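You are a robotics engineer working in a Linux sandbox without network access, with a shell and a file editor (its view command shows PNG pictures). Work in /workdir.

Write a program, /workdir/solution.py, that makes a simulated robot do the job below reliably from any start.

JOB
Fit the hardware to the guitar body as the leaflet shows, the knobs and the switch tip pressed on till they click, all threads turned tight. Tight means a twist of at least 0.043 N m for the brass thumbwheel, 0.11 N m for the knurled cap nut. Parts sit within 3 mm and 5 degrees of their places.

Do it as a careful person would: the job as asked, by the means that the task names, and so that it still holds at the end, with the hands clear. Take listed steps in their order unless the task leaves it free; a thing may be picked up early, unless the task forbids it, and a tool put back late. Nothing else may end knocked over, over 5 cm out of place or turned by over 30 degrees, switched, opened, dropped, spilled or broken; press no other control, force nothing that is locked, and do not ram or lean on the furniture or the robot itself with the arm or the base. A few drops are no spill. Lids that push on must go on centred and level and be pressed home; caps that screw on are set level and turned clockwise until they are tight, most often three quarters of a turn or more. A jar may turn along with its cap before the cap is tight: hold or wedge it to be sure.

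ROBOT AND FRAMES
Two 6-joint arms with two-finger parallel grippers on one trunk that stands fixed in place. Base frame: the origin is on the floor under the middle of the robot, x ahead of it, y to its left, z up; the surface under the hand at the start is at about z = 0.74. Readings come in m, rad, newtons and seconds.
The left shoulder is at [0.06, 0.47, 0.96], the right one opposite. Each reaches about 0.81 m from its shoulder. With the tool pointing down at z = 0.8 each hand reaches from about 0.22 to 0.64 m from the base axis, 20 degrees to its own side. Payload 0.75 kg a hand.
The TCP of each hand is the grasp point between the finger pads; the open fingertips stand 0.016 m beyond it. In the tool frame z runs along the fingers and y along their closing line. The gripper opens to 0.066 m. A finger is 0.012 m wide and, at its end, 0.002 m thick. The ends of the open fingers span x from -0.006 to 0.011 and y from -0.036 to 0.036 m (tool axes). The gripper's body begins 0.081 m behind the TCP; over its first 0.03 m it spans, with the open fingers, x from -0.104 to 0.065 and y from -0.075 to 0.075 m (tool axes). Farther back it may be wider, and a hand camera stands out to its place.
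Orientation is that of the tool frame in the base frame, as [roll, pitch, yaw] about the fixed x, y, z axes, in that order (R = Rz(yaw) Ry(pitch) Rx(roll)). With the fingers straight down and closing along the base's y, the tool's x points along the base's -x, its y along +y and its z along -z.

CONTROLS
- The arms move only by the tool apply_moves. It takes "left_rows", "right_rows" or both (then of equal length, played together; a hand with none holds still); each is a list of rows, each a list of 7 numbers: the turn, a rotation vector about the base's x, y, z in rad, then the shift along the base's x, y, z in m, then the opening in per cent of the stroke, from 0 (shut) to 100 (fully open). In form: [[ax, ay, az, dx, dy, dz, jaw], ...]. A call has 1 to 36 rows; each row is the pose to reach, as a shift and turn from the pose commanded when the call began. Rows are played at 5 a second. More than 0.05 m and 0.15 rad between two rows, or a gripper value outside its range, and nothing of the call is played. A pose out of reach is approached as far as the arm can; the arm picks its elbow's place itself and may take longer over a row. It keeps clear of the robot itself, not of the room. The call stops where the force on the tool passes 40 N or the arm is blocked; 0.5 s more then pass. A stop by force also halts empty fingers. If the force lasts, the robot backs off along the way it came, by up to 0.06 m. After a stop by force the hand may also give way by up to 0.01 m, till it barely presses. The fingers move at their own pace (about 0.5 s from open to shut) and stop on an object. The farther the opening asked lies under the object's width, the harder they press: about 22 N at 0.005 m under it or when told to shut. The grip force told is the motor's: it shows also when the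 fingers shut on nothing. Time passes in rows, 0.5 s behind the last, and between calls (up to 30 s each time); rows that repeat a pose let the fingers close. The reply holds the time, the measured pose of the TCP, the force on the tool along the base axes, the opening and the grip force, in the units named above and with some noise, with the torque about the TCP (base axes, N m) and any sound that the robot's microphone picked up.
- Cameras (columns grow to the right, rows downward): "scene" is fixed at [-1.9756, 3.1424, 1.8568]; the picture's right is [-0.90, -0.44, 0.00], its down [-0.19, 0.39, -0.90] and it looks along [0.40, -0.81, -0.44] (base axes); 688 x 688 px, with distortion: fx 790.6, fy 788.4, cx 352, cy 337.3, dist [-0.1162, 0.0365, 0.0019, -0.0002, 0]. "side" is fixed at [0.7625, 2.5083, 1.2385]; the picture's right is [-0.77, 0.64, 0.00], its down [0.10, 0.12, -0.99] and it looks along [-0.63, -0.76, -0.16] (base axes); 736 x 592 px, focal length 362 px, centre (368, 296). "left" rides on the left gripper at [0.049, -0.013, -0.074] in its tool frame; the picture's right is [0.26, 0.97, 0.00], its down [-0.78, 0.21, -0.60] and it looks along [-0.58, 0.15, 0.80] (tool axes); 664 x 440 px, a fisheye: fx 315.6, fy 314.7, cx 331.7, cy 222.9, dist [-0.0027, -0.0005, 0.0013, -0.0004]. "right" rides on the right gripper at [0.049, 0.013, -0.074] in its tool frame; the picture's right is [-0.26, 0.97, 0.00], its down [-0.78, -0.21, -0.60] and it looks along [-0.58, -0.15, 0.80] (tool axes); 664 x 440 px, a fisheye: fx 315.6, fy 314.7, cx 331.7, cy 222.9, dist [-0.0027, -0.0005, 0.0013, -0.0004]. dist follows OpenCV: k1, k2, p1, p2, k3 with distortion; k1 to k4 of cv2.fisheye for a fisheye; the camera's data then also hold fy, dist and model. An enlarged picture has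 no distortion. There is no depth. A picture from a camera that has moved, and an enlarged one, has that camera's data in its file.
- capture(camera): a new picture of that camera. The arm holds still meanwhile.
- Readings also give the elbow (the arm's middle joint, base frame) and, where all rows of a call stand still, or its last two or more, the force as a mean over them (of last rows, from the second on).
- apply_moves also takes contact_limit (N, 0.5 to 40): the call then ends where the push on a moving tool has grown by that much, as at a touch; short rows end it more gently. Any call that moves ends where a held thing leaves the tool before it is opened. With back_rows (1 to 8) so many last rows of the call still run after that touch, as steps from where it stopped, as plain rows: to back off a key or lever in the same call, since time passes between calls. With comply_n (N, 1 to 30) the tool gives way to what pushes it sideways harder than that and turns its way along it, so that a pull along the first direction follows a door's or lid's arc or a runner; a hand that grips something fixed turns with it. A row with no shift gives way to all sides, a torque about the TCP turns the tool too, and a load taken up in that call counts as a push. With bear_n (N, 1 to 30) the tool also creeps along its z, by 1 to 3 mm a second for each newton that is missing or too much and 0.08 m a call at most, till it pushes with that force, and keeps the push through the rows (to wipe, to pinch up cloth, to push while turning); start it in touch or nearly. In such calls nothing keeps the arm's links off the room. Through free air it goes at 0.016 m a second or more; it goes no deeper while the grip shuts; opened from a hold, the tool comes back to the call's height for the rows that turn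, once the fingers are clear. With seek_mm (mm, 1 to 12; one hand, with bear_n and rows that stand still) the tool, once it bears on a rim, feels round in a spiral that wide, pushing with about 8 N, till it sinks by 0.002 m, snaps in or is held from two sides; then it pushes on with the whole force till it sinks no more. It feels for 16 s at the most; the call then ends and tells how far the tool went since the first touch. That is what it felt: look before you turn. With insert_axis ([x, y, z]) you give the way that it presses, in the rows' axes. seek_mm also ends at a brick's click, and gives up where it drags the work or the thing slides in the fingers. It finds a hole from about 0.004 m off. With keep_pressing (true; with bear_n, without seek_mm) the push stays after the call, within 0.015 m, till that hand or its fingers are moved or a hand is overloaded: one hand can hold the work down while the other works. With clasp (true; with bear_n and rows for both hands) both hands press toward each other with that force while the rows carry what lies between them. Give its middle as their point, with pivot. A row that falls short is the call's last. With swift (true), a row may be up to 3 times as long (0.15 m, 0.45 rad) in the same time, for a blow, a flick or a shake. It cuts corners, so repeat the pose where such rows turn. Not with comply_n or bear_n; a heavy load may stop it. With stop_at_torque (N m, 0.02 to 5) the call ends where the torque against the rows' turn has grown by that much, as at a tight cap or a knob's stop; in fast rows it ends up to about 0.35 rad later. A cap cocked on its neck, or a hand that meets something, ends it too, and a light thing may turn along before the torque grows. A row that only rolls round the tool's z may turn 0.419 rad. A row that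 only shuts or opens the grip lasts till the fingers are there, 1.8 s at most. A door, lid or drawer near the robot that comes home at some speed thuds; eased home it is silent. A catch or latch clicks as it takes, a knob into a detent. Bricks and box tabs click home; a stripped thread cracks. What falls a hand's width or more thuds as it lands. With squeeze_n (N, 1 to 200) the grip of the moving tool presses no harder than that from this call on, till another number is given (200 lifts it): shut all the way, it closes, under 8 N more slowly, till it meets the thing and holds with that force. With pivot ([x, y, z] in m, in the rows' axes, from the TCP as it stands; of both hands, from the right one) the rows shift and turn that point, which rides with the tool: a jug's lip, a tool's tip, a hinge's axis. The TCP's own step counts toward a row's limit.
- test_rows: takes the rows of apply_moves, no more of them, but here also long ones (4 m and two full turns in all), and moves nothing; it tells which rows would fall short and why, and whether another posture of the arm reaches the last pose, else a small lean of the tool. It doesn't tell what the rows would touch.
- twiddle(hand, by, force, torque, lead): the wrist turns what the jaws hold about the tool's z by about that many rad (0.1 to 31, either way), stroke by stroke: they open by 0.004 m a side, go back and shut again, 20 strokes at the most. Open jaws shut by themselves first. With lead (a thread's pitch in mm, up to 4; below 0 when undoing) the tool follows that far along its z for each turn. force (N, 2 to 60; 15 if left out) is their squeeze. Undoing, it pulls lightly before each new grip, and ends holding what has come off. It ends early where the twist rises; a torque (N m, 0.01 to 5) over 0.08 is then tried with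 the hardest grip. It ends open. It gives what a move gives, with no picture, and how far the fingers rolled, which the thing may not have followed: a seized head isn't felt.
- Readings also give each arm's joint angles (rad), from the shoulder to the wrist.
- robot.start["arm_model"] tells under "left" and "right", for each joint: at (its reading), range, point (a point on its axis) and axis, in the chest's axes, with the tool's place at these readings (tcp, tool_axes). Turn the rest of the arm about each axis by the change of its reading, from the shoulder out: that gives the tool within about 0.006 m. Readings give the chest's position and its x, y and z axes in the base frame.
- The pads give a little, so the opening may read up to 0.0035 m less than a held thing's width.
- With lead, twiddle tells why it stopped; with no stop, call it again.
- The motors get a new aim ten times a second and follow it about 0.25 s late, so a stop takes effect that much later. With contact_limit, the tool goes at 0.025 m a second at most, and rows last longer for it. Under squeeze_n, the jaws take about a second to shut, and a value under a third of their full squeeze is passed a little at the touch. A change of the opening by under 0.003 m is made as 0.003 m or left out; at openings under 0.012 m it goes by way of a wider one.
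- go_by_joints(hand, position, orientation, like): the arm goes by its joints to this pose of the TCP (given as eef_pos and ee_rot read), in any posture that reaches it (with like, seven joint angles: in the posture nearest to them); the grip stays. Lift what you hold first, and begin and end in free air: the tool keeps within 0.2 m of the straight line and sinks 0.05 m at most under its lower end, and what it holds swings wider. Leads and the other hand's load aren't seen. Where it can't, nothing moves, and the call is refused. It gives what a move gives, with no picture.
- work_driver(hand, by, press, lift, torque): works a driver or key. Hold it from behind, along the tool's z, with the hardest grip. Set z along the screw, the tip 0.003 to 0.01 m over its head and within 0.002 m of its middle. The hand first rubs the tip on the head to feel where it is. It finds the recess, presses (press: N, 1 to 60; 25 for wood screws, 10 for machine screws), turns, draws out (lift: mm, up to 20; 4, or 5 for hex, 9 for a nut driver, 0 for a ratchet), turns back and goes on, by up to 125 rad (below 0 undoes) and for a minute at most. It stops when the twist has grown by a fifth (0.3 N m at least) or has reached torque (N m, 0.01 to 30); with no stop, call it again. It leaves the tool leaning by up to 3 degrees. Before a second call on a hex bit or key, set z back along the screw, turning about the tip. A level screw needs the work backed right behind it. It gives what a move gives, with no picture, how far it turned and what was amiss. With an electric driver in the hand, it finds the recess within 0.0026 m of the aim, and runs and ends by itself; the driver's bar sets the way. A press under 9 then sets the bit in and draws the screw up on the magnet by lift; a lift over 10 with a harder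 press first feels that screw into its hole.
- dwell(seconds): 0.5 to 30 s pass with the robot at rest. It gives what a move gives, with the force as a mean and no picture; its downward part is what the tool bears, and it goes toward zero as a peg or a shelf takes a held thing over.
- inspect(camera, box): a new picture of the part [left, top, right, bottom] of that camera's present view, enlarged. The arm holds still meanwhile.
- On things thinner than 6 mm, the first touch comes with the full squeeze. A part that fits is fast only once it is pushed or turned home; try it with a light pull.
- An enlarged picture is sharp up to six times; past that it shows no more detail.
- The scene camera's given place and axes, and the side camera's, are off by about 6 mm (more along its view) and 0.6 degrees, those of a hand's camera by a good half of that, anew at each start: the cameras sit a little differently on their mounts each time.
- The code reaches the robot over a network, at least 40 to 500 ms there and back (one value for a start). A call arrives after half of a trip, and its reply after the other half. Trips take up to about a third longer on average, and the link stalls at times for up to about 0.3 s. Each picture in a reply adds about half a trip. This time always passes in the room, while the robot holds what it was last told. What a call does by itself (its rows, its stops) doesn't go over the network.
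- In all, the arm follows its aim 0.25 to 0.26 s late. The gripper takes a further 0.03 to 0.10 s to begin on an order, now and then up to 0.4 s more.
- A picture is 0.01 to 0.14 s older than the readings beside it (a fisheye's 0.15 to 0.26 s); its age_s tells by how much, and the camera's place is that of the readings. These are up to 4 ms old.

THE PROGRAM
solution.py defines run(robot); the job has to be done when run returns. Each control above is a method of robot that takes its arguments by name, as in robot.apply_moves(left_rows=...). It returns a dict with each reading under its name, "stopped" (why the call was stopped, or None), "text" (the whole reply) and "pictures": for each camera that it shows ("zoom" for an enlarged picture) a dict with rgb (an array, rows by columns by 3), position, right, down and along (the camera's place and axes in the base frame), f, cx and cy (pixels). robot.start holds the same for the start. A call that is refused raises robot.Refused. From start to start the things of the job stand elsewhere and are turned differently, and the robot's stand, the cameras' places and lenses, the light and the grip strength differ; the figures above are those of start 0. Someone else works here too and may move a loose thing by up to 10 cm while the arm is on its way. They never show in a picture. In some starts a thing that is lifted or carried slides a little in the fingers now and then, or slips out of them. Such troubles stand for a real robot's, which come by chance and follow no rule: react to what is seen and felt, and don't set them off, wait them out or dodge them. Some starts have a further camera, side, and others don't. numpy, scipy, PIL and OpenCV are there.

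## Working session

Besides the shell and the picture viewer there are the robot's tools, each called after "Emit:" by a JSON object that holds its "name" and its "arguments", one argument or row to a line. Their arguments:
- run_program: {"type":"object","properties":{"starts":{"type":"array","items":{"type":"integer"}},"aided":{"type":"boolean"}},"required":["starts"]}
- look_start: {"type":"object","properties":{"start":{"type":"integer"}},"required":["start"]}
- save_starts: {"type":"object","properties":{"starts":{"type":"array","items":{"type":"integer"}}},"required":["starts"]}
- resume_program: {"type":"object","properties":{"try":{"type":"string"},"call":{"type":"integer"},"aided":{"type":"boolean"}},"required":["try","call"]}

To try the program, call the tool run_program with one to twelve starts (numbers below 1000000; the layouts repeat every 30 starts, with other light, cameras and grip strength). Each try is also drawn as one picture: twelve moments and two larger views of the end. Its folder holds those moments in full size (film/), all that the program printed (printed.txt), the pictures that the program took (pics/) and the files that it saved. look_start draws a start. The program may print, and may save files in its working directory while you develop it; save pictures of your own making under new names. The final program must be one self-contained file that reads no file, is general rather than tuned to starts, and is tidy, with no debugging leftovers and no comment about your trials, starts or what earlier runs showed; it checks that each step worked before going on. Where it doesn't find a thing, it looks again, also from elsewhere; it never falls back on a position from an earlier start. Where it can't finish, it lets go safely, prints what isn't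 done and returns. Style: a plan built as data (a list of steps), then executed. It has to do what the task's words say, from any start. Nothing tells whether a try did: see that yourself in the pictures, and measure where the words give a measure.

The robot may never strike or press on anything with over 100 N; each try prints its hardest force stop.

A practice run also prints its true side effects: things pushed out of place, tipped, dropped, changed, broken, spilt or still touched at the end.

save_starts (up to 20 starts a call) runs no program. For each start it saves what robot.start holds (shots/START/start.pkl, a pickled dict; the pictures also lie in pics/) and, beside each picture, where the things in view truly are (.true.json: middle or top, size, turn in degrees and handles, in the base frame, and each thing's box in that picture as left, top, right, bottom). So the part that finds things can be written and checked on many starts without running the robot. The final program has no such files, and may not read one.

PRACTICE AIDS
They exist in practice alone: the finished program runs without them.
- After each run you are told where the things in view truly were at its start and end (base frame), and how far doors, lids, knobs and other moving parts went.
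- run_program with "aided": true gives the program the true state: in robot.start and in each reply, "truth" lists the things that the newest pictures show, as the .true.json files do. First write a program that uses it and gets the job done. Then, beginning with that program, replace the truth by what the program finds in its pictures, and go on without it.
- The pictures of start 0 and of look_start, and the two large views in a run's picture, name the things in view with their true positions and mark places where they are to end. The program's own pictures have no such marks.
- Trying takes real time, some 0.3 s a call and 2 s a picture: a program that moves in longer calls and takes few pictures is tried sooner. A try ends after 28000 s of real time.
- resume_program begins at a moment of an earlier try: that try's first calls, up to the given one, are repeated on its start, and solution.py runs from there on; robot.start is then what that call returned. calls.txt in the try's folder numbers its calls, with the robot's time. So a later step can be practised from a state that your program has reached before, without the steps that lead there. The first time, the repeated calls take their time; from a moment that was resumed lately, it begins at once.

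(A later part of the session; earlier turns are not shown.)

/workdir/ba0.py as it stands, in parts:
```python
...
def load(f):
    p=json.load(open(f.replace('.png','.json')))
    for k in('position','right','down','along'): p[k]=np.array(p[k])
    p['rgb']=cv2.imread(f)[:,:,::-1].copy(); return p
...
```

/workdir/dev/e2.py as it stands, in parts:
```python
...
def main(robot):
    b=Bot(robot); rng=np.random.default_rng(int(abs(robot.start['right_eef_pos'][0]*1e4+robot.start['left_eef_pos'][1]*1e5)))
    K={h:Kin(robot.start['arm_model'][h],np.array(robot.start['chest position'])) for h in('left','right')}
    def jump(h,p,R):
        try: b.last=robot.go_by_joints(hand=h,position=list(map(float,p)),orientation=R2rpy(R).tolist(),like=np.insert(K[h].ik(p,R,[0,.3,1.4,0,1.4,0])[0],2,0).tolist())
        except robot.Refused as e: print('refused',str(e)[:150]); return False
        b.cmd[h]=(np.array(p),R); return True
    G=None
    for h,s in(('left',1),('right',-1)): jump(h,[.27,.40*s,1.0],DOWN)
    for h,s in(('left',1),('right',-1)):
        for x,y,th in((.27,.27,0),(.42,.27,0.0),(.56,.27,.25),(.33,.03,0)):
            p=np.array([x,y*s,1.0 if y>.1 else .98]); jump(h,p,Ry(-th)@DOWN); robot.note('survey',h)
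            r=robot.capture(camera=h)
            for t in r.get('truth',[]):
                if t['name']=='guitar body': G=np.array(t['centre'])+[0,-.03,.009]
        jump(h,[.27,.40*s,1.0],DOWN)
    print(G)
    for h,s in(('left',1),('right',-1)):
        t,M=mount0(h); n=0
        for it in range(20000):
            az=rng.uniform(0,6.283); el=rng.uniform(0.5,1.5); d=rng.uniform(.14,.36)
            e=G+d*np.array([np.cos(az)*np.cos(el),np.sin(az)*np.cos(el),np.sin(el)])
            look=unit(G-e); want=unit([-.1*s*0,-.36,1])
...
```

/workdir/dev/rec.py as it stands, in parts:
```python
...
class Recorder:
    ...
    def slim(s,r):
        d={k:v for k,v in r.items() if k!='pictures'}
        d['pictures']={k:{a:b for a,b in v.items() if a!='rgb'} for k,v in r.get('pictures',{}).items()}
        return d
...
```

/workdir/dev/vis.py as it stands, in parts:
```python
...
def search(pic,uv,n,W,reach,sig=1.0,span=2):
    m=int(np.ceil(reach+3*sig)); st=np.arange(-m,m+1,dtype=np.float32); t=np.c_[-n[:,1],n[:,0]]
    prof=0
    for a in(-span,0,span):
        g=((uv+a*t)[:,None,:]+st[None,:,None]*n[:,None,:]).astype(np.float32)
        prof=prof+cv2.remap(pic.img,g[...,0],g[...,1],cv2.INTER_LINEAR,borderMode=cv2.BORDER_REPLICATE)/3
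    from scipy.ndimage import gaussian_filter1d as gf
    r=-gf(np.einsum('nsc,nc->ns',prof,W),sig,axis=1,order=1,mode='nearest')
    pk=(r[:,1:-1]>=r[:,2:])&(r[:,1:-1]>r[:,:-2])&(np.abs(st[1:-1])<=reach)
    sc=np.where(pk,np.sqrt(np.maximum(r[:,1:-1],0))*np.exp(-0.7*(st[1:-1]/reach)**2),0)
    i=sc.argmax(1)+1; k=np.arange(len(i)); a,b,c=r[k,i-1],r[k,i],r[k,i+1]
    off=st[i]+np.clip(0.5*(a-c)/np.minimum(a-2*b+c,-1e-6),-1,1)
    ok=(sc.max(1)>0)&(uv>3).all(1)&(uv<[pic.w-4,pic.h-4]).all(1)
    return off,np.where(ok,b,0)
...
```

View /tmp/a.png

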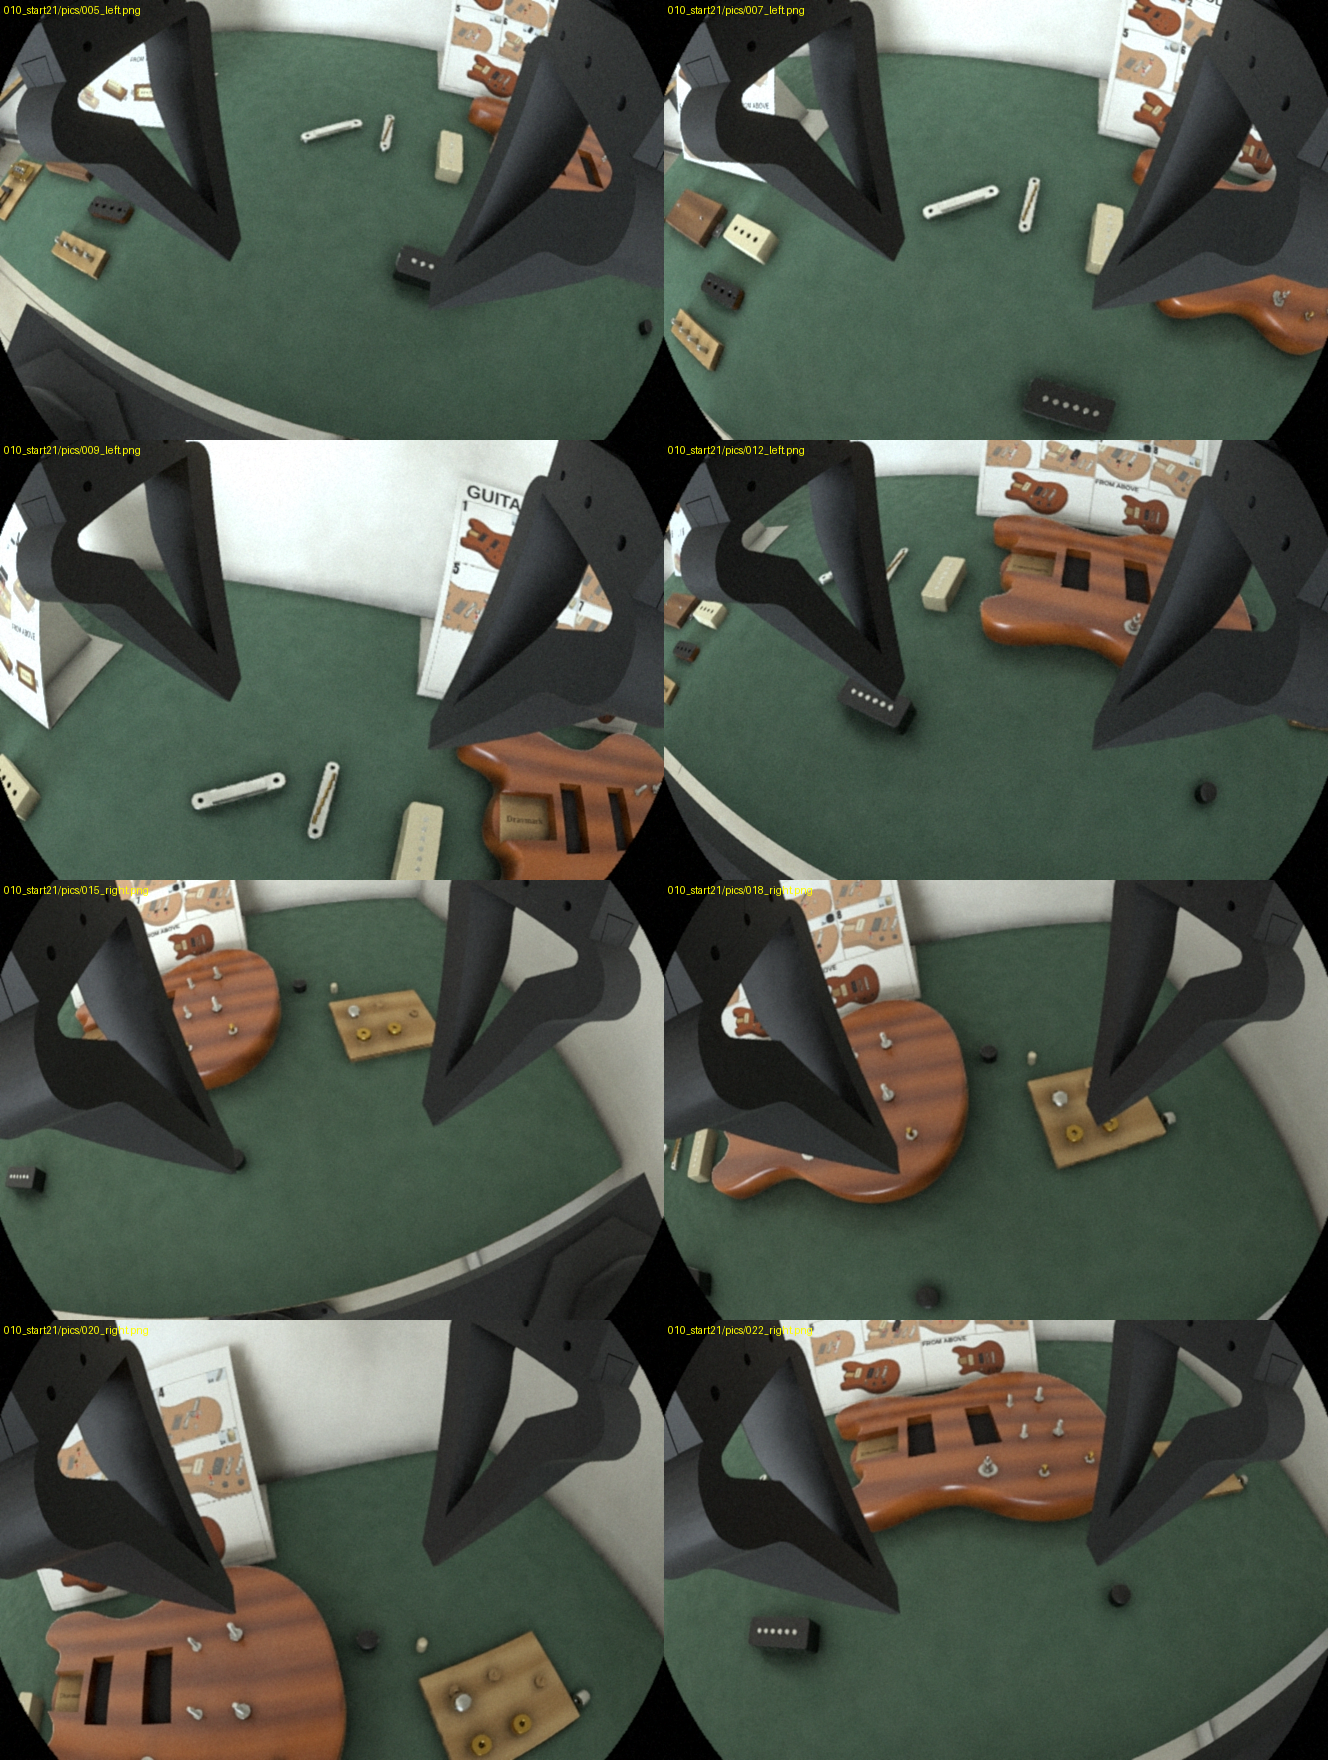

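```bash
mkdir -p /workdir/src; cd /workdir; cat > src/00_head.py <<'E'
"""Fit the hardware to the guitar body, following the leaflet.

All lengths are in metres unless they are multiplied by MM; poses are 4 x 4 matrices.
"""
from dataclasses import dataclass, field

import cv2
import numpy as np
from scipy.ndimage import gaussian_filter1d
from scipy.spatial.transform import Rotation

MM = 0.001
DEG = np.pi / 180
X, Y, Z = np.eye(3)
DOWN = np.diag([-1.0, 1.0, -1.0])
TABLE_Z = 0.74


class Trouble(Exception):
    """A step did not work out."""


# ---------------------------------------------------------------- geometry

def unit(v):
    v = np.asarray(v, float)
    return v / np.maximum(np.linalg.norm(v, axis=-1, keepdims=True), 1e-12)


def norm(v):
    return float(np.linalg.norm(v))


def turn(vector):
    """Rotation matrix of a rotation vector."""
    return cv2.Rodrigues(np.array(vector, float))[0]


def turn_vector(matrix):
    return Rotation.from_matrix(matrix[:3, :3]).as_rotvec()


def turn_onto(a, b):
    """The shortest rotation that takes the direction a to the direction b."""
    axis = np.cross(unit(a), unit(b))
    return turn(unit(axis) * np.arctan2(norm(axis), unit(a) @ unit(b)))


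def angle_between(a, b):
    return float(np.arccos(np.clip(unit(a) @ unit(b), -1, 1)))


def wrap(angle):
    return (angle + np.pi) % (2 * np.pi) - np.pi


def pose(place=(0, 0, 0), rotation=None):
    out = np.eye(4)
    out[:3, 3] = place
    if rotation is not None:
        out[:3, :3] = rotation[:3, :3]
    return out


def flat_pose(x, y, z, yaw=0.0):
    return pose((x, y, z), turn(Z * yaw))


def yaw_of(frame):
    return float(np.arctan2(frame[1, 0], frame[0, 0]))


def inverse(frame):
    return pose(-frame[:3, :3].T @ frame[:3, 3], frame[:3, :3].T)


def carry(frame, points):
    return np.asarray(points, float) @ frame[:3, :3].T + frame[:3, 3]


def nudged(frame, step):
    """The frame shifted by step[:3] and turned about its own origin by step[3:], in outer axes."""
    return pose(frame[:3, 3] + step[:3], turn(step[3:]) @ frame[:3, :3])


def difference(target, frame):
    """The step with which nudged() takes the frame to the target."""
    return np.r_[target[:3, 3] - frame[:3, 3], turn_vector(target[:3, :3] @ frame[:3, :3].T)]


def raised(frame, height):
    return pose(frame[:3, 3] + Z * height, frame)


def circle(centre, radius, angles):
    out = np.c_[np.cos(angles), np.sin(angles), np.zeros(len(angles))]
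    return np.asarray(centre, float) + radius * out


def around(count):
    return np.arange(count) * 2 * np.pi / count


E
cat > src/10_picture.py <<'E'
# ---------------------------------------------------------------- pictures and edge fitting

class Lens:
    """A pinhole or fisheye projection between camera coordinates and pixels."""

    def __init__(self, data):
        self.focal = np.array([data["f"], data.get("fy", data["f"])], float)
        self.centre = np.array([data["cx"], data["cy"]], float) - 0.5
        self.fisheye = np.array(data["dist"][:4]) if data.get("model") == "fisheye" else None
        self.size = np.array(data["rgb"].shape[1::-1])

    def bend(self, angle):
        return 1 + angle ** 2 * np.polyval(self.fisheye[::-1], angle ** 2)

    def pixels(self, points):
        points = np.atleast_2d(points)
        if self.fisheye is None:
            scale = 1 / np.maximum(points[:, 2], 1e-4)
        else:
            radius = np.maximum(np.hypot(points[:, 0], points[:, 1]), 1e-9)
            angle = np.arctan2(radius, points[:, 2])
            scale = angle * self.bend(angle) / radius
        return points[:, :2] * scale[:, None] * self.focal + self.centre

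    def rays(self, pixels):
        flat = (np.atleast_2d(pixels) - self.centre) / self.focal
        if self.fisheye is None:
            return unit(np.c_[flat, np.ones(len(flat))])
        radius = np.maximum(np.hypot(*flat.T), 1e-9)
        angle = radius / self.bend(radius / self.bend(radius))
        return np.c_[flat * (np.sin(angle) / radius)[:, None], np.cos(angle)]

    def shows(self, pixels, margin=4):
        return ((pixels > margin) & (pixels < self.size - 1 - margin)).all(1)


class Picture(Lens):
    """A picture with the place of its camera and the solids (camera frame) that block its view."""

    def __init__(self, data, camera=None, blockers=()):
        super().__init__(data)
        self.image = np.asarray(data["rgb"], np.float32)[..., :3]
        self.camera = camera
        self.blockers = list(blockers)
        self.zoom = self.focal[0] / 315

    def colours(self, pixels, image=None):
        pixels = pixels.astype(np.float32)
        return cv2.remap(self.image if image is None else image, pixels[..., 0], pixels[..., 1],
                         cv2.INTER_LINEAR, borderMode=cv2.BORDER_REPLICATE)

    def blocked(self, points, margin=0.012):
        out = points[:, 2] < 0.01
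        for solid in self.blockers:
            out |= behind(points, solid, margin)
        return out


def outline_of(points):
    """Indices, in order, of the camera-frame points that make the outline of their convex hull."""
    flat = points[:, :2] / np.maximum(points[:, 2:], 1e-3)
    return cv2.convexHull((flat * 1000).astype(np.float32), returnPoints=False).ravel()


def behind(points, solid, margin):
    """Which points appear inside a convex solid's outline, widened by an angle."""
    corners = solid[outline_of(solid)]
    walls = unit(np.cross(corners, np.roll(corners, -1, 0)))
    walls *= np.sign(walls @ corners.mean(0))[:, None]
    return (unit(points) @ walls.T).min(1) > -margin


@dataclass
class Edges:
    """Points on edges, with the direction of each edge, its outer side and the colour inside it.

    A colour of zero stands for any contrast."""
    points: np.ndarray
    along: np.ndarray
    outward: np.ndarray
    colour: np.ndarray

    def __add__(self, other):
        return Edges(*(np.vstack(pair) for pair in zip(vars(self).values(), vars(other).values())))

    def only(self, keep):
        return Edges(*(column[keep] for column in vars(self).values()))

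    def seen_from(self, frame):
        rotation = frame[:3, :3].T
        return Edges(carry(frame, self.points), self.along @ rotation, self.outward @ rotation,
                     self.colour)


ANY = (0, 0, 0)
BRIGHT = (0, 0.2, 0.8)
DARK = (-0.7, -0.3, 0)
GOLD = (0, 1, -0.6)
NO_EDGES = Edges(*np.zeros((4, 0, 3)))


def line_edges(start, end, outward, count, colour, spare=0.08):
    start, end = np.asarray(start, float), np.asarray(end, float)
    points = start + np.linspace(spare, 1 - spare, count)[:, None] * (end - start)
    return Edges(points, *(np.tile(np.asarray(v, float), (count, 1))
                           for v in (unit(end - start), outward, colour)))


def ring_edges(centre, radius, angles, colour):
    outward = circle((0, 0, 0), 1, angles)
    return Edges(circle(centre, radius, angles), np.cross(Z, outward), outward,
                 np.tile(np.asarray(colour, float), (len(angles), 1)))


def silhouette_edges(solid, frame, count, colour):
    """The outline of a convex solid whose pose in the camera frame is given."""
    seen = carry(frame, solid)
    order = outline_of(seen)
    order = np.r_[order, order[0]]
    run = np.r_[0, np.cumsum(np.linalg.norm(np.diff(unit(seen[order]), axis=0), axis=1))]
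    spots = (np.arange(count) + 0.5) / count * run[-1]
    side = np.searchsorted(run, spots) - 1
    share = (spots - run[side]) / (run[side + 1] - run[side])
    start, end = solid[order[side]], solid[order[side + 1]]
    points = start + share[:, None] * (end - start)
    outward = unit(np.cross(end - start, points - inverse(frame)[:3, 3]))
    outward *= np.sign(((points - solid.mean(0)) * outward).sum(1))[:, None]
    return Edges(points, unit(end - start), outward, np.tile(np.asarray(colour, float), (count, 1)))


def project_edges(picture, edges):
    """Of camera-frame edges: which are in view, their pixels and their outward picture normals."""
    pixels = picture.pixels(edges.points)
    along = unit(picture.pixels(edges.points + 1e-4 * edges.along) - pixels)
    normals = np.c_[along[:, 1], -along[:, 0]]
    outward = picture.pixels(edges.points + 1e-4 * edges.outward) - pixels
    normals[(outward * normals).sum(1) < 0] *= -1
    keep = picture.shows(pixels) & ~picture.blocked(edges.points)
    return keep, pixels, normals


def edge_response(slopes, colour):
    """How strongly colour slopes (outward; edge, sample, channel) look like the wanted edges."""
    signed = -np.einsum("nsc,nc->ns", slopes, colour)
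    free = ~colour.any(1)
    return np.where(free[:, None], np.linalg.norm(slopes, axis=2) / 1.7, signed)


def find_edges(picture, pixels, normals, colour, reach):
    """The offset along each normal of the best edge within reach, and its strength."""
    blur = max(1.0, picture.zoom / 4)
    half = int(np.ceil(reach + 3 * blur))
    steps = np.arange(-half, half + 1.0)
    sideways = np.c_[-normals[:, 1], normals[:, 0]]
    profile = sum(picture.colours((pixels + side * sideways)[:, None]
                                  + steps[:, None] * normals[:, None]) for side in (-1, 0, 1)) / 3
    response = edge_response(gaussian_filter1d(profile, blur, axis=1, order=1, mode="nearest"), colour)
    response *= blur
    middle = response[:, 1:-1]
    peak = (middle >= response[:, 2:]) & (middle > response[:, :-2]) & (abs(steps[1:-1]) <= reach)
    merit = peak * np.sqrt(np.maximum(middle, 0)) * np.exp(-0.7 * (steps[1:-1] / reach) ** 2)
    best, row = merit.argmax(1) + 1, np.arange(len(pixels))
    before, top, after = (response[row, best + k] for k in (-1, 0, 1))
    fine = 0.5 * (before - after) / np.minimum(before - 2 * top + after, -1e-6)
    return steps[best] + np.clip(fine, -1, 1), np.where(merit.max(1) > 0, top, 0)


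def best_shift(picture, edges, span, clip=10.0):
    """The turn of the view, within an angle, that best lays camera-frame edges on the picture."""
    keep, pixels, normals = project_edges(picture, edges)
    if keep.sum() < 6:
        return np.eye(3), -np.inf
    pixels, normals, colour = pixels[keep], normals[keep], edges.colour[keep]
    reach = span * picture.focal[0]
    blur = max(1.0, reach / 22)
    smooth = cv2.GaussianBlur(picture.image, (0, 0), blur)
    grid = np.linspace(-reach, reach, 2 * int(reach / blur) + 1)
    shifts = np.stack(np.meshgrid(grid, grid), -1).reshape(-1, 2)
    spots = pixels[:, None] + shifts
    slopes = (picture.colours(spots + blur * normals[:, None], smooth)
              - picture.colours(spots - blur * normals[:, None], smooth)) / 2
    merit = np.clip(edge_response(slopes, colour), -0.3 * clip, clip).mean(0)
    middle = pixels.mean(0)
    return (turn_onto(picture.rays(middle)[0], picture.rays(middle + shifts[merit.argmax()])[0]),
            float(merit.max()))


@dataclass
class Fit:
    """A fitted pose (camera frame), the information that the picture gave on it, and its merit."""
    frame: np.ndarray
    information: np.ndarray
    matched: int
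    share: float


def fit_edges(picture, edges_at, start, expected, spread, reaches, faint=4.0):
    """Fit a pose in the camera frame to the picture's edges.

    edges_at(frame) gives the thing's edges in its own frame; expected and spread are the mean and
    covariance (of a nudge) known beforehand; reaches are the search widths in unenlarged pixels."""
    prior = np.linalg.inv(spread)
    frame, information, close = start, np.zeros((6, 6)), np.zeros(0, bool)
    grain = 0.3 * max(1.0, picture.zoom / 2)
    for reach in reaches:
        edges = edges_at(frame)
        keep, pixels, normals = project_edges(picture, edges.seen_from(frame))
        if keep.sum() < 4:
            return Fit(frame, np.zeros((6, 6)), 0, 0.0)
        edges, pixels, normals = edges.only(keep), pixels[keep], normals[keep]
        reach = max(2.0, reach * picture.zoom)
        offset, strength = find_edges(picture, pixels, normals, edges.colour, reach)
        found = pixels + offset[:, None] * normals
        trust = np.clip(strength / faint - 0.5, 0, 1)

        def misses(trial):
            return ((picture.pixels(carry(trial, edges.points)) - found) * normals).sum(1)

        for _ in range(3):
            miss = misses(frame)
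            slope = np.stack([misses(nudged(frame, 1e-6 * e)) - miss for e in np.eye(6)], 1) / 1e-6
            weight = trust / (1 + (miss / max(1.3 * grain, 0.2 * reach)) ** 2) / (2 * grain) ** 2
            information = slope.T @ (slope * weight[:, None])
            pull = slope.T @ (weight * miss) + prior @ difference(frame, expected)
            frame = nudged(frame, -np.linalg.solve(information + prior, pull))
        close = (trust > 0.3) & (abs(misses(frame)) < 3.5 * grain)
    return Fit(frame, information, int(close.sum()), float(close.mean()))


def spread_of(shift, tilt, axes=None):
    """Covariance of a nudge from its standard deviations along and about the given axes."""
    spread = np.diag(np.r_[np.broadcast_to(shift, 3), np.broadcast_to(tilt, 3)] ** 2)
    both = np.kron(np.eye(2), np.eye(3) if axes is None else axes[:3, :3])
    return both @ spread @ both.T


E
cat > src/20_hand.py <<'E'
# ---------------------------------------------------------------- the hand and its camera

FINGER_TIP = 15 * MM
FINGER_SOLIDS = [np.array(corners) * MM for corners in (
    [(-1, 0, 15), (9, 0, 15), (9, 2, 15), (-30, 8, -58), (-30, 16, -58), (16, 17, -22),
     (21, 4, -38), (21, 24, -42)],
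    [(27, 5, -45), (27, 26, -45), (27, 5, -57), (27, 28, -59), (15, 5, -64), (15, 36, -64),
     (-30, 8, -66), (-30, 36, -66), (21, 4, -38), (21, 24, -40)])]


def finger_solids(width):
    """Convex pieces of both fingers in the tool frame."""
    return [(solid + Y * width / 2) * (1, side, 1) for side in (1, -1) for solid in FINGER_SOLIDS]


def finger_edges(camera_side, width):
    """The finger edges that stand out against the table in the hand's camera."""
    dim = (-0.3, -1, 0)
    out = NO_EDGES
    for side in (1, -1):
        def at(x, y, z):
            return x * MM, side * (y * MM + width / 2), z * MM
        out += line_edges(at(-0.99, 0, 14.49), at(-13.94, 3.64, -21), -X, 10, dim, 0.05)
        out += line_edges(at(-0.99, 0, 14.49), at(8.9, 0, 14.55), Z, 6, dim, 0.2)
        out += line_edges(at(8.9, 2.02, 14.55), at(14.5, 14.8, -13.9), (1, side, 0), 10, dim, 0.06)
    return out


def calibrate_mount(picture, mount, width):
    """The camera's true place on the hand, from where the fingers appear in its picture."""
    edges = finger_edges(np.sign(mount[1, 3]), width)
    seen = edges.seen_from(inverse(mount))
    _, _, normals = project_edges(picture, seen)
    grid = np.arange(-10, 11) * MM
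    shifts = np.stack(np.meshgrid(grid, grid, grid), -1).reshape(-1, 3)
    spots = picture.pixels((seen.points[:, None] + shifts).reshape(-1, 3)).reshape(len(normals), -1, 2)
    smooth = cv2.GaussianBlur(picture.image[..., 1], (0, 0), 2)
    slope = (picture.colours(spots + normals[:, None], smooth)
             - picture.colours(spots - normals[:, None], smooth)) / 2
    start = pose(shifts[np.minimum(abs(slope), 5).sum(0).argmax()]) @ inverse(mount)
    fit = fit_edges(picture, lambda frame: edges, start, inverse(mount),
                    spread_of(3 * MM, 0.35 * DEG), (4, 2, 2), faint=3.0)
    return inverse(fit.frame), fit


E
cat > src/30_guitar.py <<'E'
# ---------------------------------------------------------------- the guitar body
# Its frame lies on the top face in the middle of the bridge pickup's cavity, y toward the neck.

BODY_HEIGHT = 42 * MM
BODY_OUTLINE = np.array([
    (0, -190), (-40, -186), (-75, -176), (-105, -160), (-130, -134), (-144, -104), (-148, -75),
    (-145, -45), (-135, -15), (-120, 12), (-105, 40), (-100, 62), (-103, 85), (-111, 115),
    (-118, 145), (-116, 168), (-105, 183), (-88, 188), (-75, 175), (-66, 161), (-48, 159),
    (-29, 173), (28, 176), (45, 170), (62, 178), (72, 203), (85, 218), (103, 217), (118, 203),
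    (126, 170), (122, 135), (110, 105), (99, 65), (101, 35), (118, 3), (135, -27), (146, -55),
    (147, -80), (140, -115), (125, -142), (100, -163), (60, -181), (30, -188)]) * MM
CAVITY_HALF = np.array([43.45, 17.95]) * MM
CAVITY_DEPTH = 14 * MM
CAVITIES = {"bridge cavity": np.array([0, 0, 0]) * MM, "neck cavity": np.array([0, 84, 0]) * MM}
POCKET_HALF, POCKET_START = 28 * MM, 114 * MM


@dataclass
class Pin:
    """An upright pin on the body: a base (flange or nut) with a shaft that ends in a small flat."""
    place: np.ndarray
    base_radius: float
    base_height: float
    radius: float
    height: float
    flat: float
    kind: str


def _pin(x, y, kind, *sizes):
    return Pin(np.array([x, y, 0]) * MM, *(np.array(sizes) * MM), kind)


PINS = {
    "near post": _pin(-37, -48, "screw", 4.92, 1.24, 2.5, 19.05, 1.47),
    "far post": _pin(37, -48, "screw", 4.92, 1.24, 2.5, 19.05, 1.47),
    "near stud": _pin(-41, -94, "screw", 6.94, 4.73, 3.0, 24.05, 2.06),
    "far stud": _pin(41, -94, "screw", 6.94, 4.73, 3.0, 24.05, 2.06),
    "first shaft": _pin(-108, -52, "pot", 6.42, 2.78, 3.0, 14.0, 2.2),
    "second shaft": _pin(-96, -116, "pot", 6.42, 2.78, 3.0, 14.0, 2.2),
    "lever": _pin(-88, 10, "switch", 10.87, 0.82, 2.0, 23.1, 1.16),
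}


def pin_solids(pin):
    """Convex pieces of a pin that can hide what lies behind them."""
    pieces = [(pin.radius, pin.base_height, pin.height)]
    if pin.kind == "switch":
        pieces += [(7 * MM, pin.base_height, 6 * MM), (5 * MM, pin.base_height, 14 * MM)]
    return [np.vstack([circle(pin.place + Z * z, radius, around(12)) for z in (low, high)])
            for radius, low, high in pieces]


def pin_edges(pin, eye):
    """The edges of a pin's base, and those of its shaft, seen from a place."""
    base, top = pin.place + Z * pin.base_height, pin.place + Z * pin.height
    away = np.arctan2(*(pin.place - eye)[1::-1])
    if pin.kind == "pot":
        corners = circle(base, pin.base_radius, around(6))
        foot = sum((line_edges(a, b, unit((a + b) / 2 - base), 2, BRIGHT, 0.3)
                    for a, b in zip(corners, np.roll(corners, -1, 0))), NO_EDGES)
        return foot, ring_edges(top, pin.flat, around(12), GOLD)
    foot = ring_edges(base, pin.base_radius, around(20 if pin.kind == "switch" else 12), BRIGHT)
    shaft = ring_edges(top, pin.flat, away + np.array([-0.5, 0, 0.5]), BRIGHT)
    if pin.kind == "screw":
        for side in circle((0, 0, 0), 1, away + np.array([-1, 1]) * np.pi / 2):
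            rim = pin.place + pin.radius * side
            shaft += line_edges(rim + Z * pin.height * 0.55, rim + Z * pin.height * 0.85, side, 3,
                                BRIGHT, 0)
    return foot, shaft


def cavity_edges(place):
    out = NO_EDGES
    for axis, count in ((0, 8), (1, 12)):
        normal, along = np.eye(3)[axis], np.eye(3)[1 - axis] * CAVITY_HALF[1 - axis]
        for side in (1, -1):
            middle = place + side * normal * CAVITY_HALF[axis]
            out += line_edges(middle - along, middle + along, side * normal, count, DARK)
    return out


def guitar_edges(frame, covered=(), solids=()):
    """The body's visible edges at a pose in the camera frame.

    covered names the features that parts cover; solids (body frame) hide what is behind them."""
    eye = inverse(frame)[:3, 3]
    low, high, hiding = NO_EDGES, NO_EDGES, list(solids)
    for name, place in CAVITIES.items():
        if name not in covered:
            low += cavity_edges(place)
    for name, pin in PINS.items():
        foot, shaft = pin_edges(pin, eye)
        low += foot
        if name not in covered:
            high += shaft
    pocket = np.array([POCKET_HALF, POCKET_START, 0])
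    low += line_edges(pocket * (-1, 1, 1), pocket, -Y, 8, ANY)
    for side in (1, -1):
        low += line_edges(pocket * (side, 1, 1), pocket * (side, 1, 1) + Y * 40 * MM, X * side, 4, ANY)

    def clear(edges, pieces):
        seen = carry(frame, edges.points)
        hidden = np.zeros(len(seen), bool)
        for piece in pieces:
            hidden |= behind(seen, carry(frame, piece), 0.004)
        return edges.only(~hidden)

    return clear(low, hiding + [s for pin in PINS.values() for s in pin_solids(pin)]) + clear(high, hiding)


E
cat > dev/util.py <<'E'
import pickle, json, glob, os, sys, time
for _f in sorted(glob.glob('/workdir/src/*.py')): exec(compile(open(_f).read(),_f,'exec'))
np.set_printoptions(suppress=True,linewidth=170,precision=3)
def loadlog(run):
    L=pickle.load(open(f'/workdir/runs/{run}/log.pkl','rb'))
    files={}
    for f in sorted(glob.glob(f'/workdir/runs/{run}/pics/*.png')):
        files.setdefault(f.split('_')[-1][:-4],[]).append(f)
    cnt={}
    for name,kw,r in L:
        for k,p in r.get('pictures',{}).items():
            i=cnt.get(k,0); cnt[k]=i+1
            if i<len(files.get(k,[])): p['file']=files[k][i]
    return L
def withrgb(p):
    p=dict(p); p['rgb']=cv2.imread(p['file'])[:,:,::-1]; return p
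def campose(p): return pose(p['position'],Rotation.from_matrix(np.array([p['right'],p['down'],p['along']]).T).as_matrix())
def readpose(r,h): return pose(r[h+'_eef_pos'],Rotation.from_euler('xyz',r[h+'_ee_rot']).as_matrix())
def overlay(pic,items=(),sc=1,rot=True,text=None,rad=14):
    im=cv2.resize(np.clip(pic.image[:,:,::-1],0,255).astype(np.uint8),None,fx=sc,fy=sc,interpolation=cv2.INTER_CUBIC if sc>1 else cv2.INTER_AREA)
    for uv,col in items:
        for u in uv:
            if np.abs(u).max()<5000: cv2.circle(im,tuple(np.round(((u+.5)*sc-.5)*16).astype(int).tolist()),rad,col,-1,cv2.LINE_AA,4)
    if rot: im=np.ascontiguousarray(im[::-1,::-1])
    if text: cv2.putText(im,text,(4,14),0,.45,(0,255,255),1,cv2.LINE_AA)
    return im
def edge_overlay(pic,edges,frame,**kw):
    keep,px,_=project_edges(pic,edges.seen_from(frame))
    return overlay(pic,[(px[keep],(0,255,0)),(px[~keep],(255,0,0))],**kw)
def sheet(ims,cols,out='/tmp/a.png'):
    h=max(i.shape[0] for i in ims);w=max(i.shape[1] for i in ims)
    ims=[cv2.copyMakeBorder(i,0,h-i.shape[0],0,w-i.shape[1],0) for i in ims]
    ims+=[np.zeros_like(ims[0])]*(-len(ims)%cols)
    cv2.imwrite(out,np.vstack([np.hstack(ims[i:i+cols]) for i in range(0,len(ims),cols)]))
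E
cat > t1.py <<'E'
exec(open('/workdir/dev/util.py').read())
out={};ims=[]
for st in (0,1,2,7,20,21):
    L=loadlog(f'010_start{st}'); S=L[0][2]
    G=[t for _,_,r in L for t in r.get('truth',[]) if t['name']=='guitar body'][0]['centre']
    G=flat_pose(G[0],G[1]-.014,.782)
    for h in('left','right'):
        p=withrgb(S['pictures'][h]); m0=inverse(readpose(S,h))@campose(p)
        mount,f=calibrate_mount(Picture(p),m0,.066)
        print(st,h,(difference(mount,m0)*1000).round(1),f.matched,(m0[:3,3]*1000).round(1))
        V=[]
        for i,(name,kw,r) in enumerate(L):
            if name=='go_by_joints': last=r
            if name=='inspect' and kw['camera']==h:
                p=withrgb(r['pictures']['zoom']); tool=campose(p)@inverse(m0); cam=tool@mount
                pic=Picture(p,cam,[carry(inverse(mount),s) for s in finger_solids(.066)])
                fr=inverse(cam)@G
                R,sc=best_shift(pic,guitar_edges(fr).seen_from(fr),.13)
                f=fit_edges(pic,guitar_edges,pose(rotation=R)@fr,pose(rotation=R)@fr,spread_of(.01,.05),(5,4,3,2,1.5,1,.7))
                true=G@inverse(f.frame)@inverse(mount)
                d=difference(true,tool)
                if st in(0,7): print('   ',f.matched,round(f.share,2),round(sc,1),(d[:3]*1000).round(1),np.degrees(d[3:]).round(2),(difference(tool,readpose(last,h))*1000).round(1))
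                V.append(dict(tool=tool,fit=f,q=np.array(last[h+'_joint angles'])))
                if f.share<.7 or st==7 and len(V)<3: ims.append(edge_overlay(pic,guitar_edges(f.frame),f.frame,sc=.6,text=f'{st} {h} {f.share:.2f}'))
        out[st,h]=dict(V=V,mount=mount,G=G,model=S['arm_model'][h],chest=S['chest position'])
for o in out.values():
    for v in o['V']: v['fit']=vars(v['fit'])
pickle.dump(out,open('t1.pkl','wb')); print(len(ims)); sheet(ims[:16],4)
E
python3 t1.py
```

```text
0 left [ 2.6 -0.7 -7.  -1.8  1.6  1.6] 38 [ 48.2 -12.6 -73.4]
    155 1.0 8.5 [-1.4  2.3 -2.1] [ 0.54 -0.88 -0.56] [ 0.1 -0.1  0.3 -1.8  0.8 -1.1]
    189 0.95 9.1 [-3.3  0.4 -0.7] [ 0.24 -0.16 -1.14] [  0.8   1.7  -0.6   8.8 -10.5  -2.9]
    156 0.95 7.9 [-1.1  1.8 -0.6] [ 0.48 -0.84 -0.8 ] [-0.1  0.3  0.1  0.6  1.1  0.1]
    179 0.99 9.1 [-1.2  1.   0.1] [ 0.2  -0.48 -1.1 ] [ 0.1  1.2  0.   7.  -3.3  0.1]
    218 0.95 9.3 [-2.9  2.9 -2.7] [ 0.69 -0.52 -0.63] [ 1.2 -0.2  0.7 -5.2 -1.6  0.3]
    186 0.93 8.0 [-1.1  1.3  0.1] [ 0.3  -0.75 -0.86] [-0.4  0.6 -0.6  2.2 -0.2 -1.9]
    205 0.95 9.4 [-0.8  2.2 -1.6] [ 0.14 -0.77 -0.66] [-0.5  0.4 -0.1  2.3  1.9 -1.1]
    196 0.96 8.7 [-2.2  1.3 -1.6] [ 0.17 -0.64 -0.66] [ 0.4  0.3  0.3  1.4 -2.1  0.3]
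    188 0.95 7.8 [-1.3  1.4 -1.4] [ 0.31 -0.85 -0.57] [ 0.   0.4 -0.1  2.6 -0.3 -0. ]
    216 0.96 9.4 [-0.9  1.9 -1.7] [ 0.16 -0.71 -0.64] [ 0.4  1.   0.4  3.5 -1.1  0.6]
    213 0.96 9.2 [-3.3  1.2 -1.4] [ 0.36 -0.33 -1.03] [ 1.   1.1 -0.1  1.5 -5.5  2.1]
    210 0.95 8.3 [-2.5  2.1 -2.3] [ 0.74 -0.81 -0.79] [ 0.1  0.5  0.5 -1.2  0.6  4.2]
0 right [ 2.1  0.5 -2.4 -0.4  1.1  3.7] 50 [ 47.9  13.6 -75.1]
    223 0.98 9.4 [-0.4 -1.5 -6.5] [-0.49  2.69 -0.23] [ 1.2 -0.2  1.2  1.9 -2.4 -2.3]
    206 0.94 8.6 [1.7 0.6 0.6] [ 1.35  1.14 -0.18] [-0.3  1.1 -0.3  2.8  0.4 -1.8]
    102 0.5 6.6 [-11.  -6.  -3.] [ 1.26 -2.98 -0.29] [ 1.9  1.6  0.  -4.7  1.6  8.9]
    223 0.99 8.4 [1.  2.9 3.9] [1.85 0.55 0.06] [ 0.4  1.5 -1.   6.2  1.5 -4. ]
    218 0.95 7.3 [4.1 0.4 4.9] [ 2.36  0.13 -0.3 ] [-0.5  2.   0.2  2.5 -1.1 -0.2]
    155 0.99 6.8 [ 0.5 -6.  -4.9] [-0.28  2.33 -1.04] [ 0.9  0.7 -0.6  2.4 -3.2  1.4]
    204 0.97 8.8 [-0.5  1.9 -1.2] [ 1.04  1.64 -0.04] [ 0.1  0.2  0.1  0.7 -1.9 -0.6]
    192 0.97 9.7 [-0.2 -2.1 -2.7] [ 0.63  1.89 -0.03] [ 0.8  2.1 -0.3  2.3 -1.3 -0.1]
    204 0.99 7.9 [0.7 1.8 1.1] [ 1.31  1.04 -0.41] [ 1.3  0.2 -0.7 -0.8 -0.   0.9]
    172 0.93 7.1 [-1.  -3.8 -5. ] [ 0.11  1.73 -1.05] [ 2.3  1.1  0.5 -1.2 -3.1  0.7]
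    197 0.97 7.4 [ 1.  -5.5 -5.3] [-0.66  2.28 -0.88] [ 0.8  0.7 -0.7  2.5 -1.9 -0.4]
    217 0.96 9.1 [0.1 2.4 5. ] [2.45 0.38 0.41] [ 0.5  0.6 -0.5  1.3 -5.2  7.3]
1 left [-1.4  1.   2.1  0.3  0.9 -3.6] 38 [ 48.  -13.  -73.9]
1 right [ 4.8 -0.3  0.8  2.3 -3.4  2.6] 49 [ 47.8  13.3 -74.7]
2 left [-0.7 -3.5  2.7 -2.1 -2.9  3.7] 46 [ 48.1 -12.8 -73.9]
2 right [ 4.8 -0.5 -2.5  2.9  0.4 -4.2] 46 [ 47.7  13.4 -75. ]
7 left [-1.3  0.6  1.8 -1.9  2.9  0.7] 48 [ 48.9 -12.8 -73.7]
    67 0.3 5.7 [-2.7  4.7  4.8] [-0.02 -0.42 -1.71] [-0.   0.2  0.4 -1.7 -0.5  2.1]
    201 0.96 3.7 [-10.9  -5.5   1.6] [ 2.18 -3.26 -2.19] [-0.4  0.3 -0.1 -1.3  0.3  0.7]
    209 0.94 5.7 [-5.6 -4.7 -0.7] [ 1.61 -2.7  -0.73] [-0.7  0.3 -0.3  0.8  1.8  0.5]
    201 0.93 4.0 [-7.4 -8.4 -0.9] [ 2.04 -2.35 -2.66] [-1.2  0.1 -0.   0.6  1.8 -1.2]
    200 0.92 8.5 [-5.9 -3.5 -7.1] [ 2.69 -2.03 -0.3 ] [-0.9  0.1  0.   0.2  1.2 -0.9]
    204 0.93 5.3 [-5.3 -8.2  3. ] [ 0.79 -2.58 -2.49] [-0.9 -0.1  0.1  1.7  1.9 -1.3]
    74 0.35 4.2 [-3.4 -1.1  5.1] [ 0.01  1.54 -2.43] [-0.4 -0.2 -0.2 -1.3  0.2  0.6]
    67 0.32 3.4 [ 9.2 -8.7  5. ] [ 0.52 -2.65 -2.17] [-0.5  0.7  0.1  0.9 -1.5  1.7]
    209 0.95 5.3 [-3.9 -5.   1. ] [ 1.33 -2.8  -1.19] [-0.8 -0.1  0.1  0.3  1.  -0.8]
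    65 0.33 3.6 [-6.7 -4.7 -3. ] [ 2.69  1.33 -2.62] [-0.3  0.   0.5 -1.5  1.1  0.6]
    63 0.29 3.8 [ 2.4 -1.5 -1.3] [ 1.25  3.01 -2.22] [-0.6  0.6 -0.5  1.   0.1  1.2]
    184 0.99 6.9 [-6.8 -7.9  6.4] [ 0.15 -2.96 -1.4 ] [-1.   0.4 -0.6  1.4  0.5  1.4]
7 right [-5.1  0.8  4.4  1.4 -0.2  0.7] 49 [ 49.2  12.3 -75.1]
    202 0.97 5.8 [ 0.7 -0.7  4.6] [ 2.09  0.39 -1.61] [ 0.7  0.  -0.   0.3 -0.6 -2.6]
    160 0.95 4.7 [-2.6  3.  -0.5] [ 2.75  1.64 -1.55] [ 0.3  0.2 -0.1 -0.7 -1.5  0.3]
    171 0.95 8.7 [-1.9  1.2 -2.9] [ 2.49  1.57 -1.1 ] [ 0.2 -1.2  0.4 -1.3  0.4 -1.8]
    208 0.93 6.8 [-0.7  0.2 -5.3] [ 2.24  1.83 -1.42] [-0.3 -0.2 -0.3  0.3 -0.2  2. ]
    223 0.98 7.1 [ 3.1 -0.2  2.8] [ 2.03  0.25 -2.01] [-0.7 -0.2 -0.1  0.9  1.5  1.2]
    192 0.97 8.9 [-3.1 -0.1 -6.2] [ 2.29  2.53 -1.72] [ 1.1 -1.   1.2 -2.  -3.1  1.5]
    219 0.96 7.0 [1.5 1.4 2.5] [ 2.13  0.53 -1.83] [-0.6 -0.6 -0.4  1.2  1.7 -0.1]
    103 0.44 5.1 [1.9 0.5 3.1] [ 1.45  3.07 -0.96] [-1.   0.3 -0.7  1.8 -0.4  2. ]
    212 0.94 4.7 [ 2.8 -0.5  3.5] [ 1.99  0.34 -2.11] [ 0.1  0.1 -0.2  0.4  1.7 -0.8]
    194 0.96 5.3 [ 0.2 -0.2 -0.9] [ 2.59  1.42 -2.43] [ 0.8 -0.7  0.4 -0.9 -1.1 -0.9]
    200 0.97 5.5 [-1.1  2.2 -1.5] [ 2.48  1.33 -1.79] [-0.9  0.6 -0.3  2.6 -0.2  0.8]
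    219 0.96 4.9 [ 0.5  0.4 -0.7] [ 2.18  1.22 -1.67] [ 0.3  0.3  0.6 -0.7 -1.2 -0.3]
20 left [ 4.8  2.9 -9.2 -3.7 -1.9  1.9] 48 [ 48.2 -12.8 -73.9]
20 right [-1.7  4.2 -3.7 -0.5 -3.9  0.8] 48 [ 48.3  13.5 -74.6]
21 left [-0.8 -0.6 -2.1 -6.8  0.8  1.4] 47 [ 48.  -12.5 -73.8]
21 right [2.8 0.4 1.4 2.4 3.2 1.7] 52 [ 48.5  13.6 -75. ]
34
```

View /tmp/a.png

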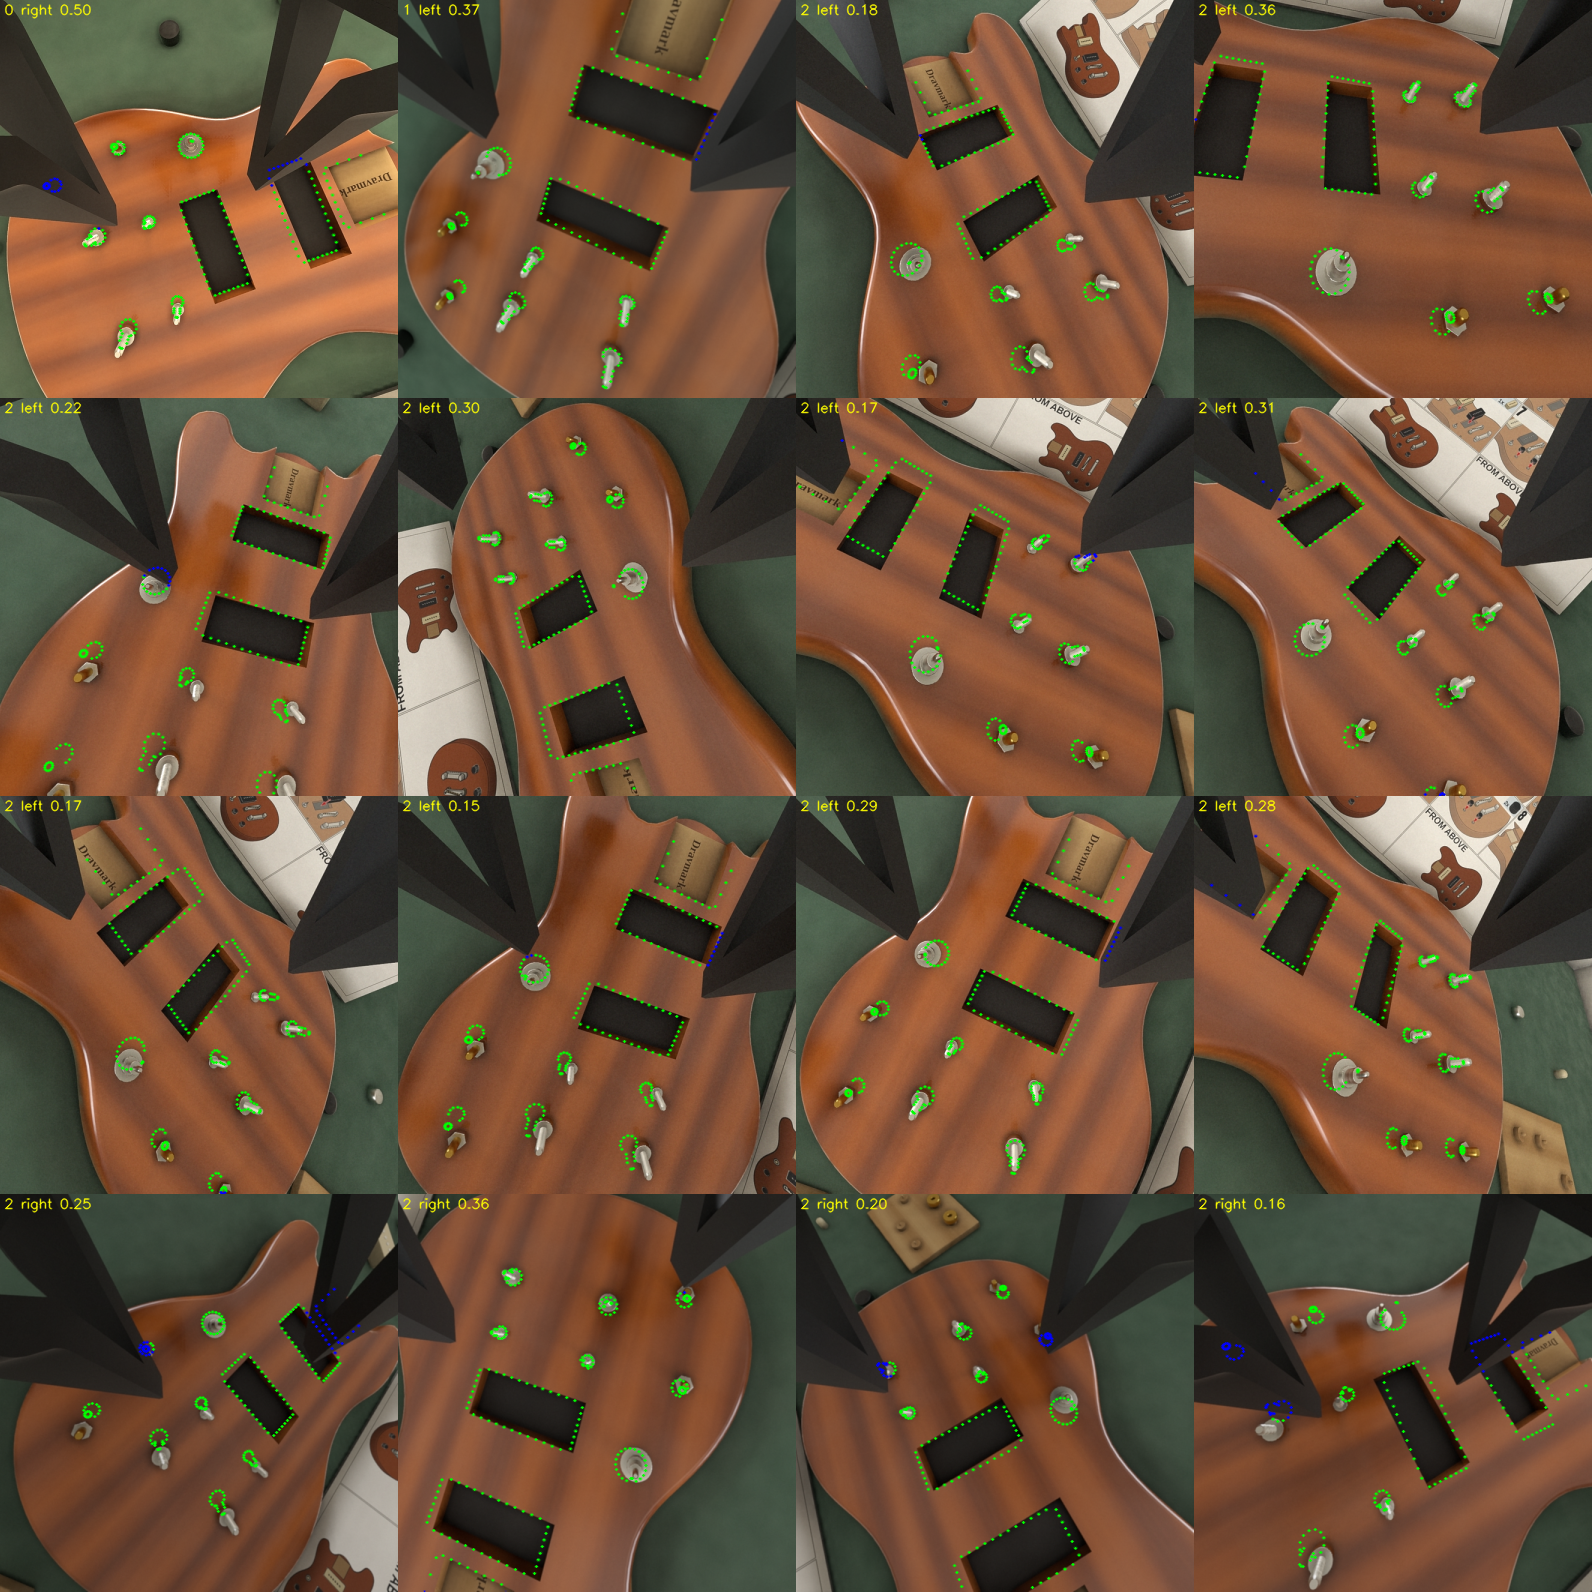

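```bash
cd /workdir; cat >> src/10_picture.py <<'E'
def lock_on(picture, edges_at, guess, span, spread, good=0.8):
    """Fit a pose that is only roughly known: turned by up to the span and somewhat off in distance."""
    middle = carry(guess, edges_at(guess).points.mean(0))
    trials = []
    for roll in np.arange(-1, 1.01, 2.5 * DEG / span)[::1] * span if span > 2.5 * DEG else [0.0]:
        for scale in (-0.3 * span, 0, 0.3 * span) if span > 2.5 * DEG else [0.0]:
            frame = pose(middle * scale, turn(unit(middle) * roll)) @ guess
            swing, merit = best_shift(picture, edges_at(frame).seen_from(frame), span)
            trials.append((merit, pose(rotation=swing) @ frame))
    best = None
    for _, frame in sorted(trials, key=lambda trial: -trial[0])[:4]:
        fit = fit_edges(picture, edges_at, frame, guess, spread, (5, 4, 3, 2, 1.5, 1, 0.7))
        if best is None or fit.matched > best.matched:
            best = fit
        if best.share > good:
            break
    return best


E
sed -i 's/^                R,sc=best_shift.*/                sc=0/; s/^                f=fit_edges(pic,guitar_edges.*/                f=lock_on(pic,guitar_edges,fr,7.5*DEG,spread_of(.03,.08))/; s/if st in(0,7): print/if f.share<.8: print/; s/ or st==7 and len(V)<3//' t1.py; sed -i 's/sheet(ims\[:16\],4)/ims and sheet(ims[:16],4)/' t1.py; time python3 t1.py | grep -v '^[0-9]* [lr]'
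```

```text
0
real	5m38.983s
user	5m13.194s
sys	0m42.055s
```

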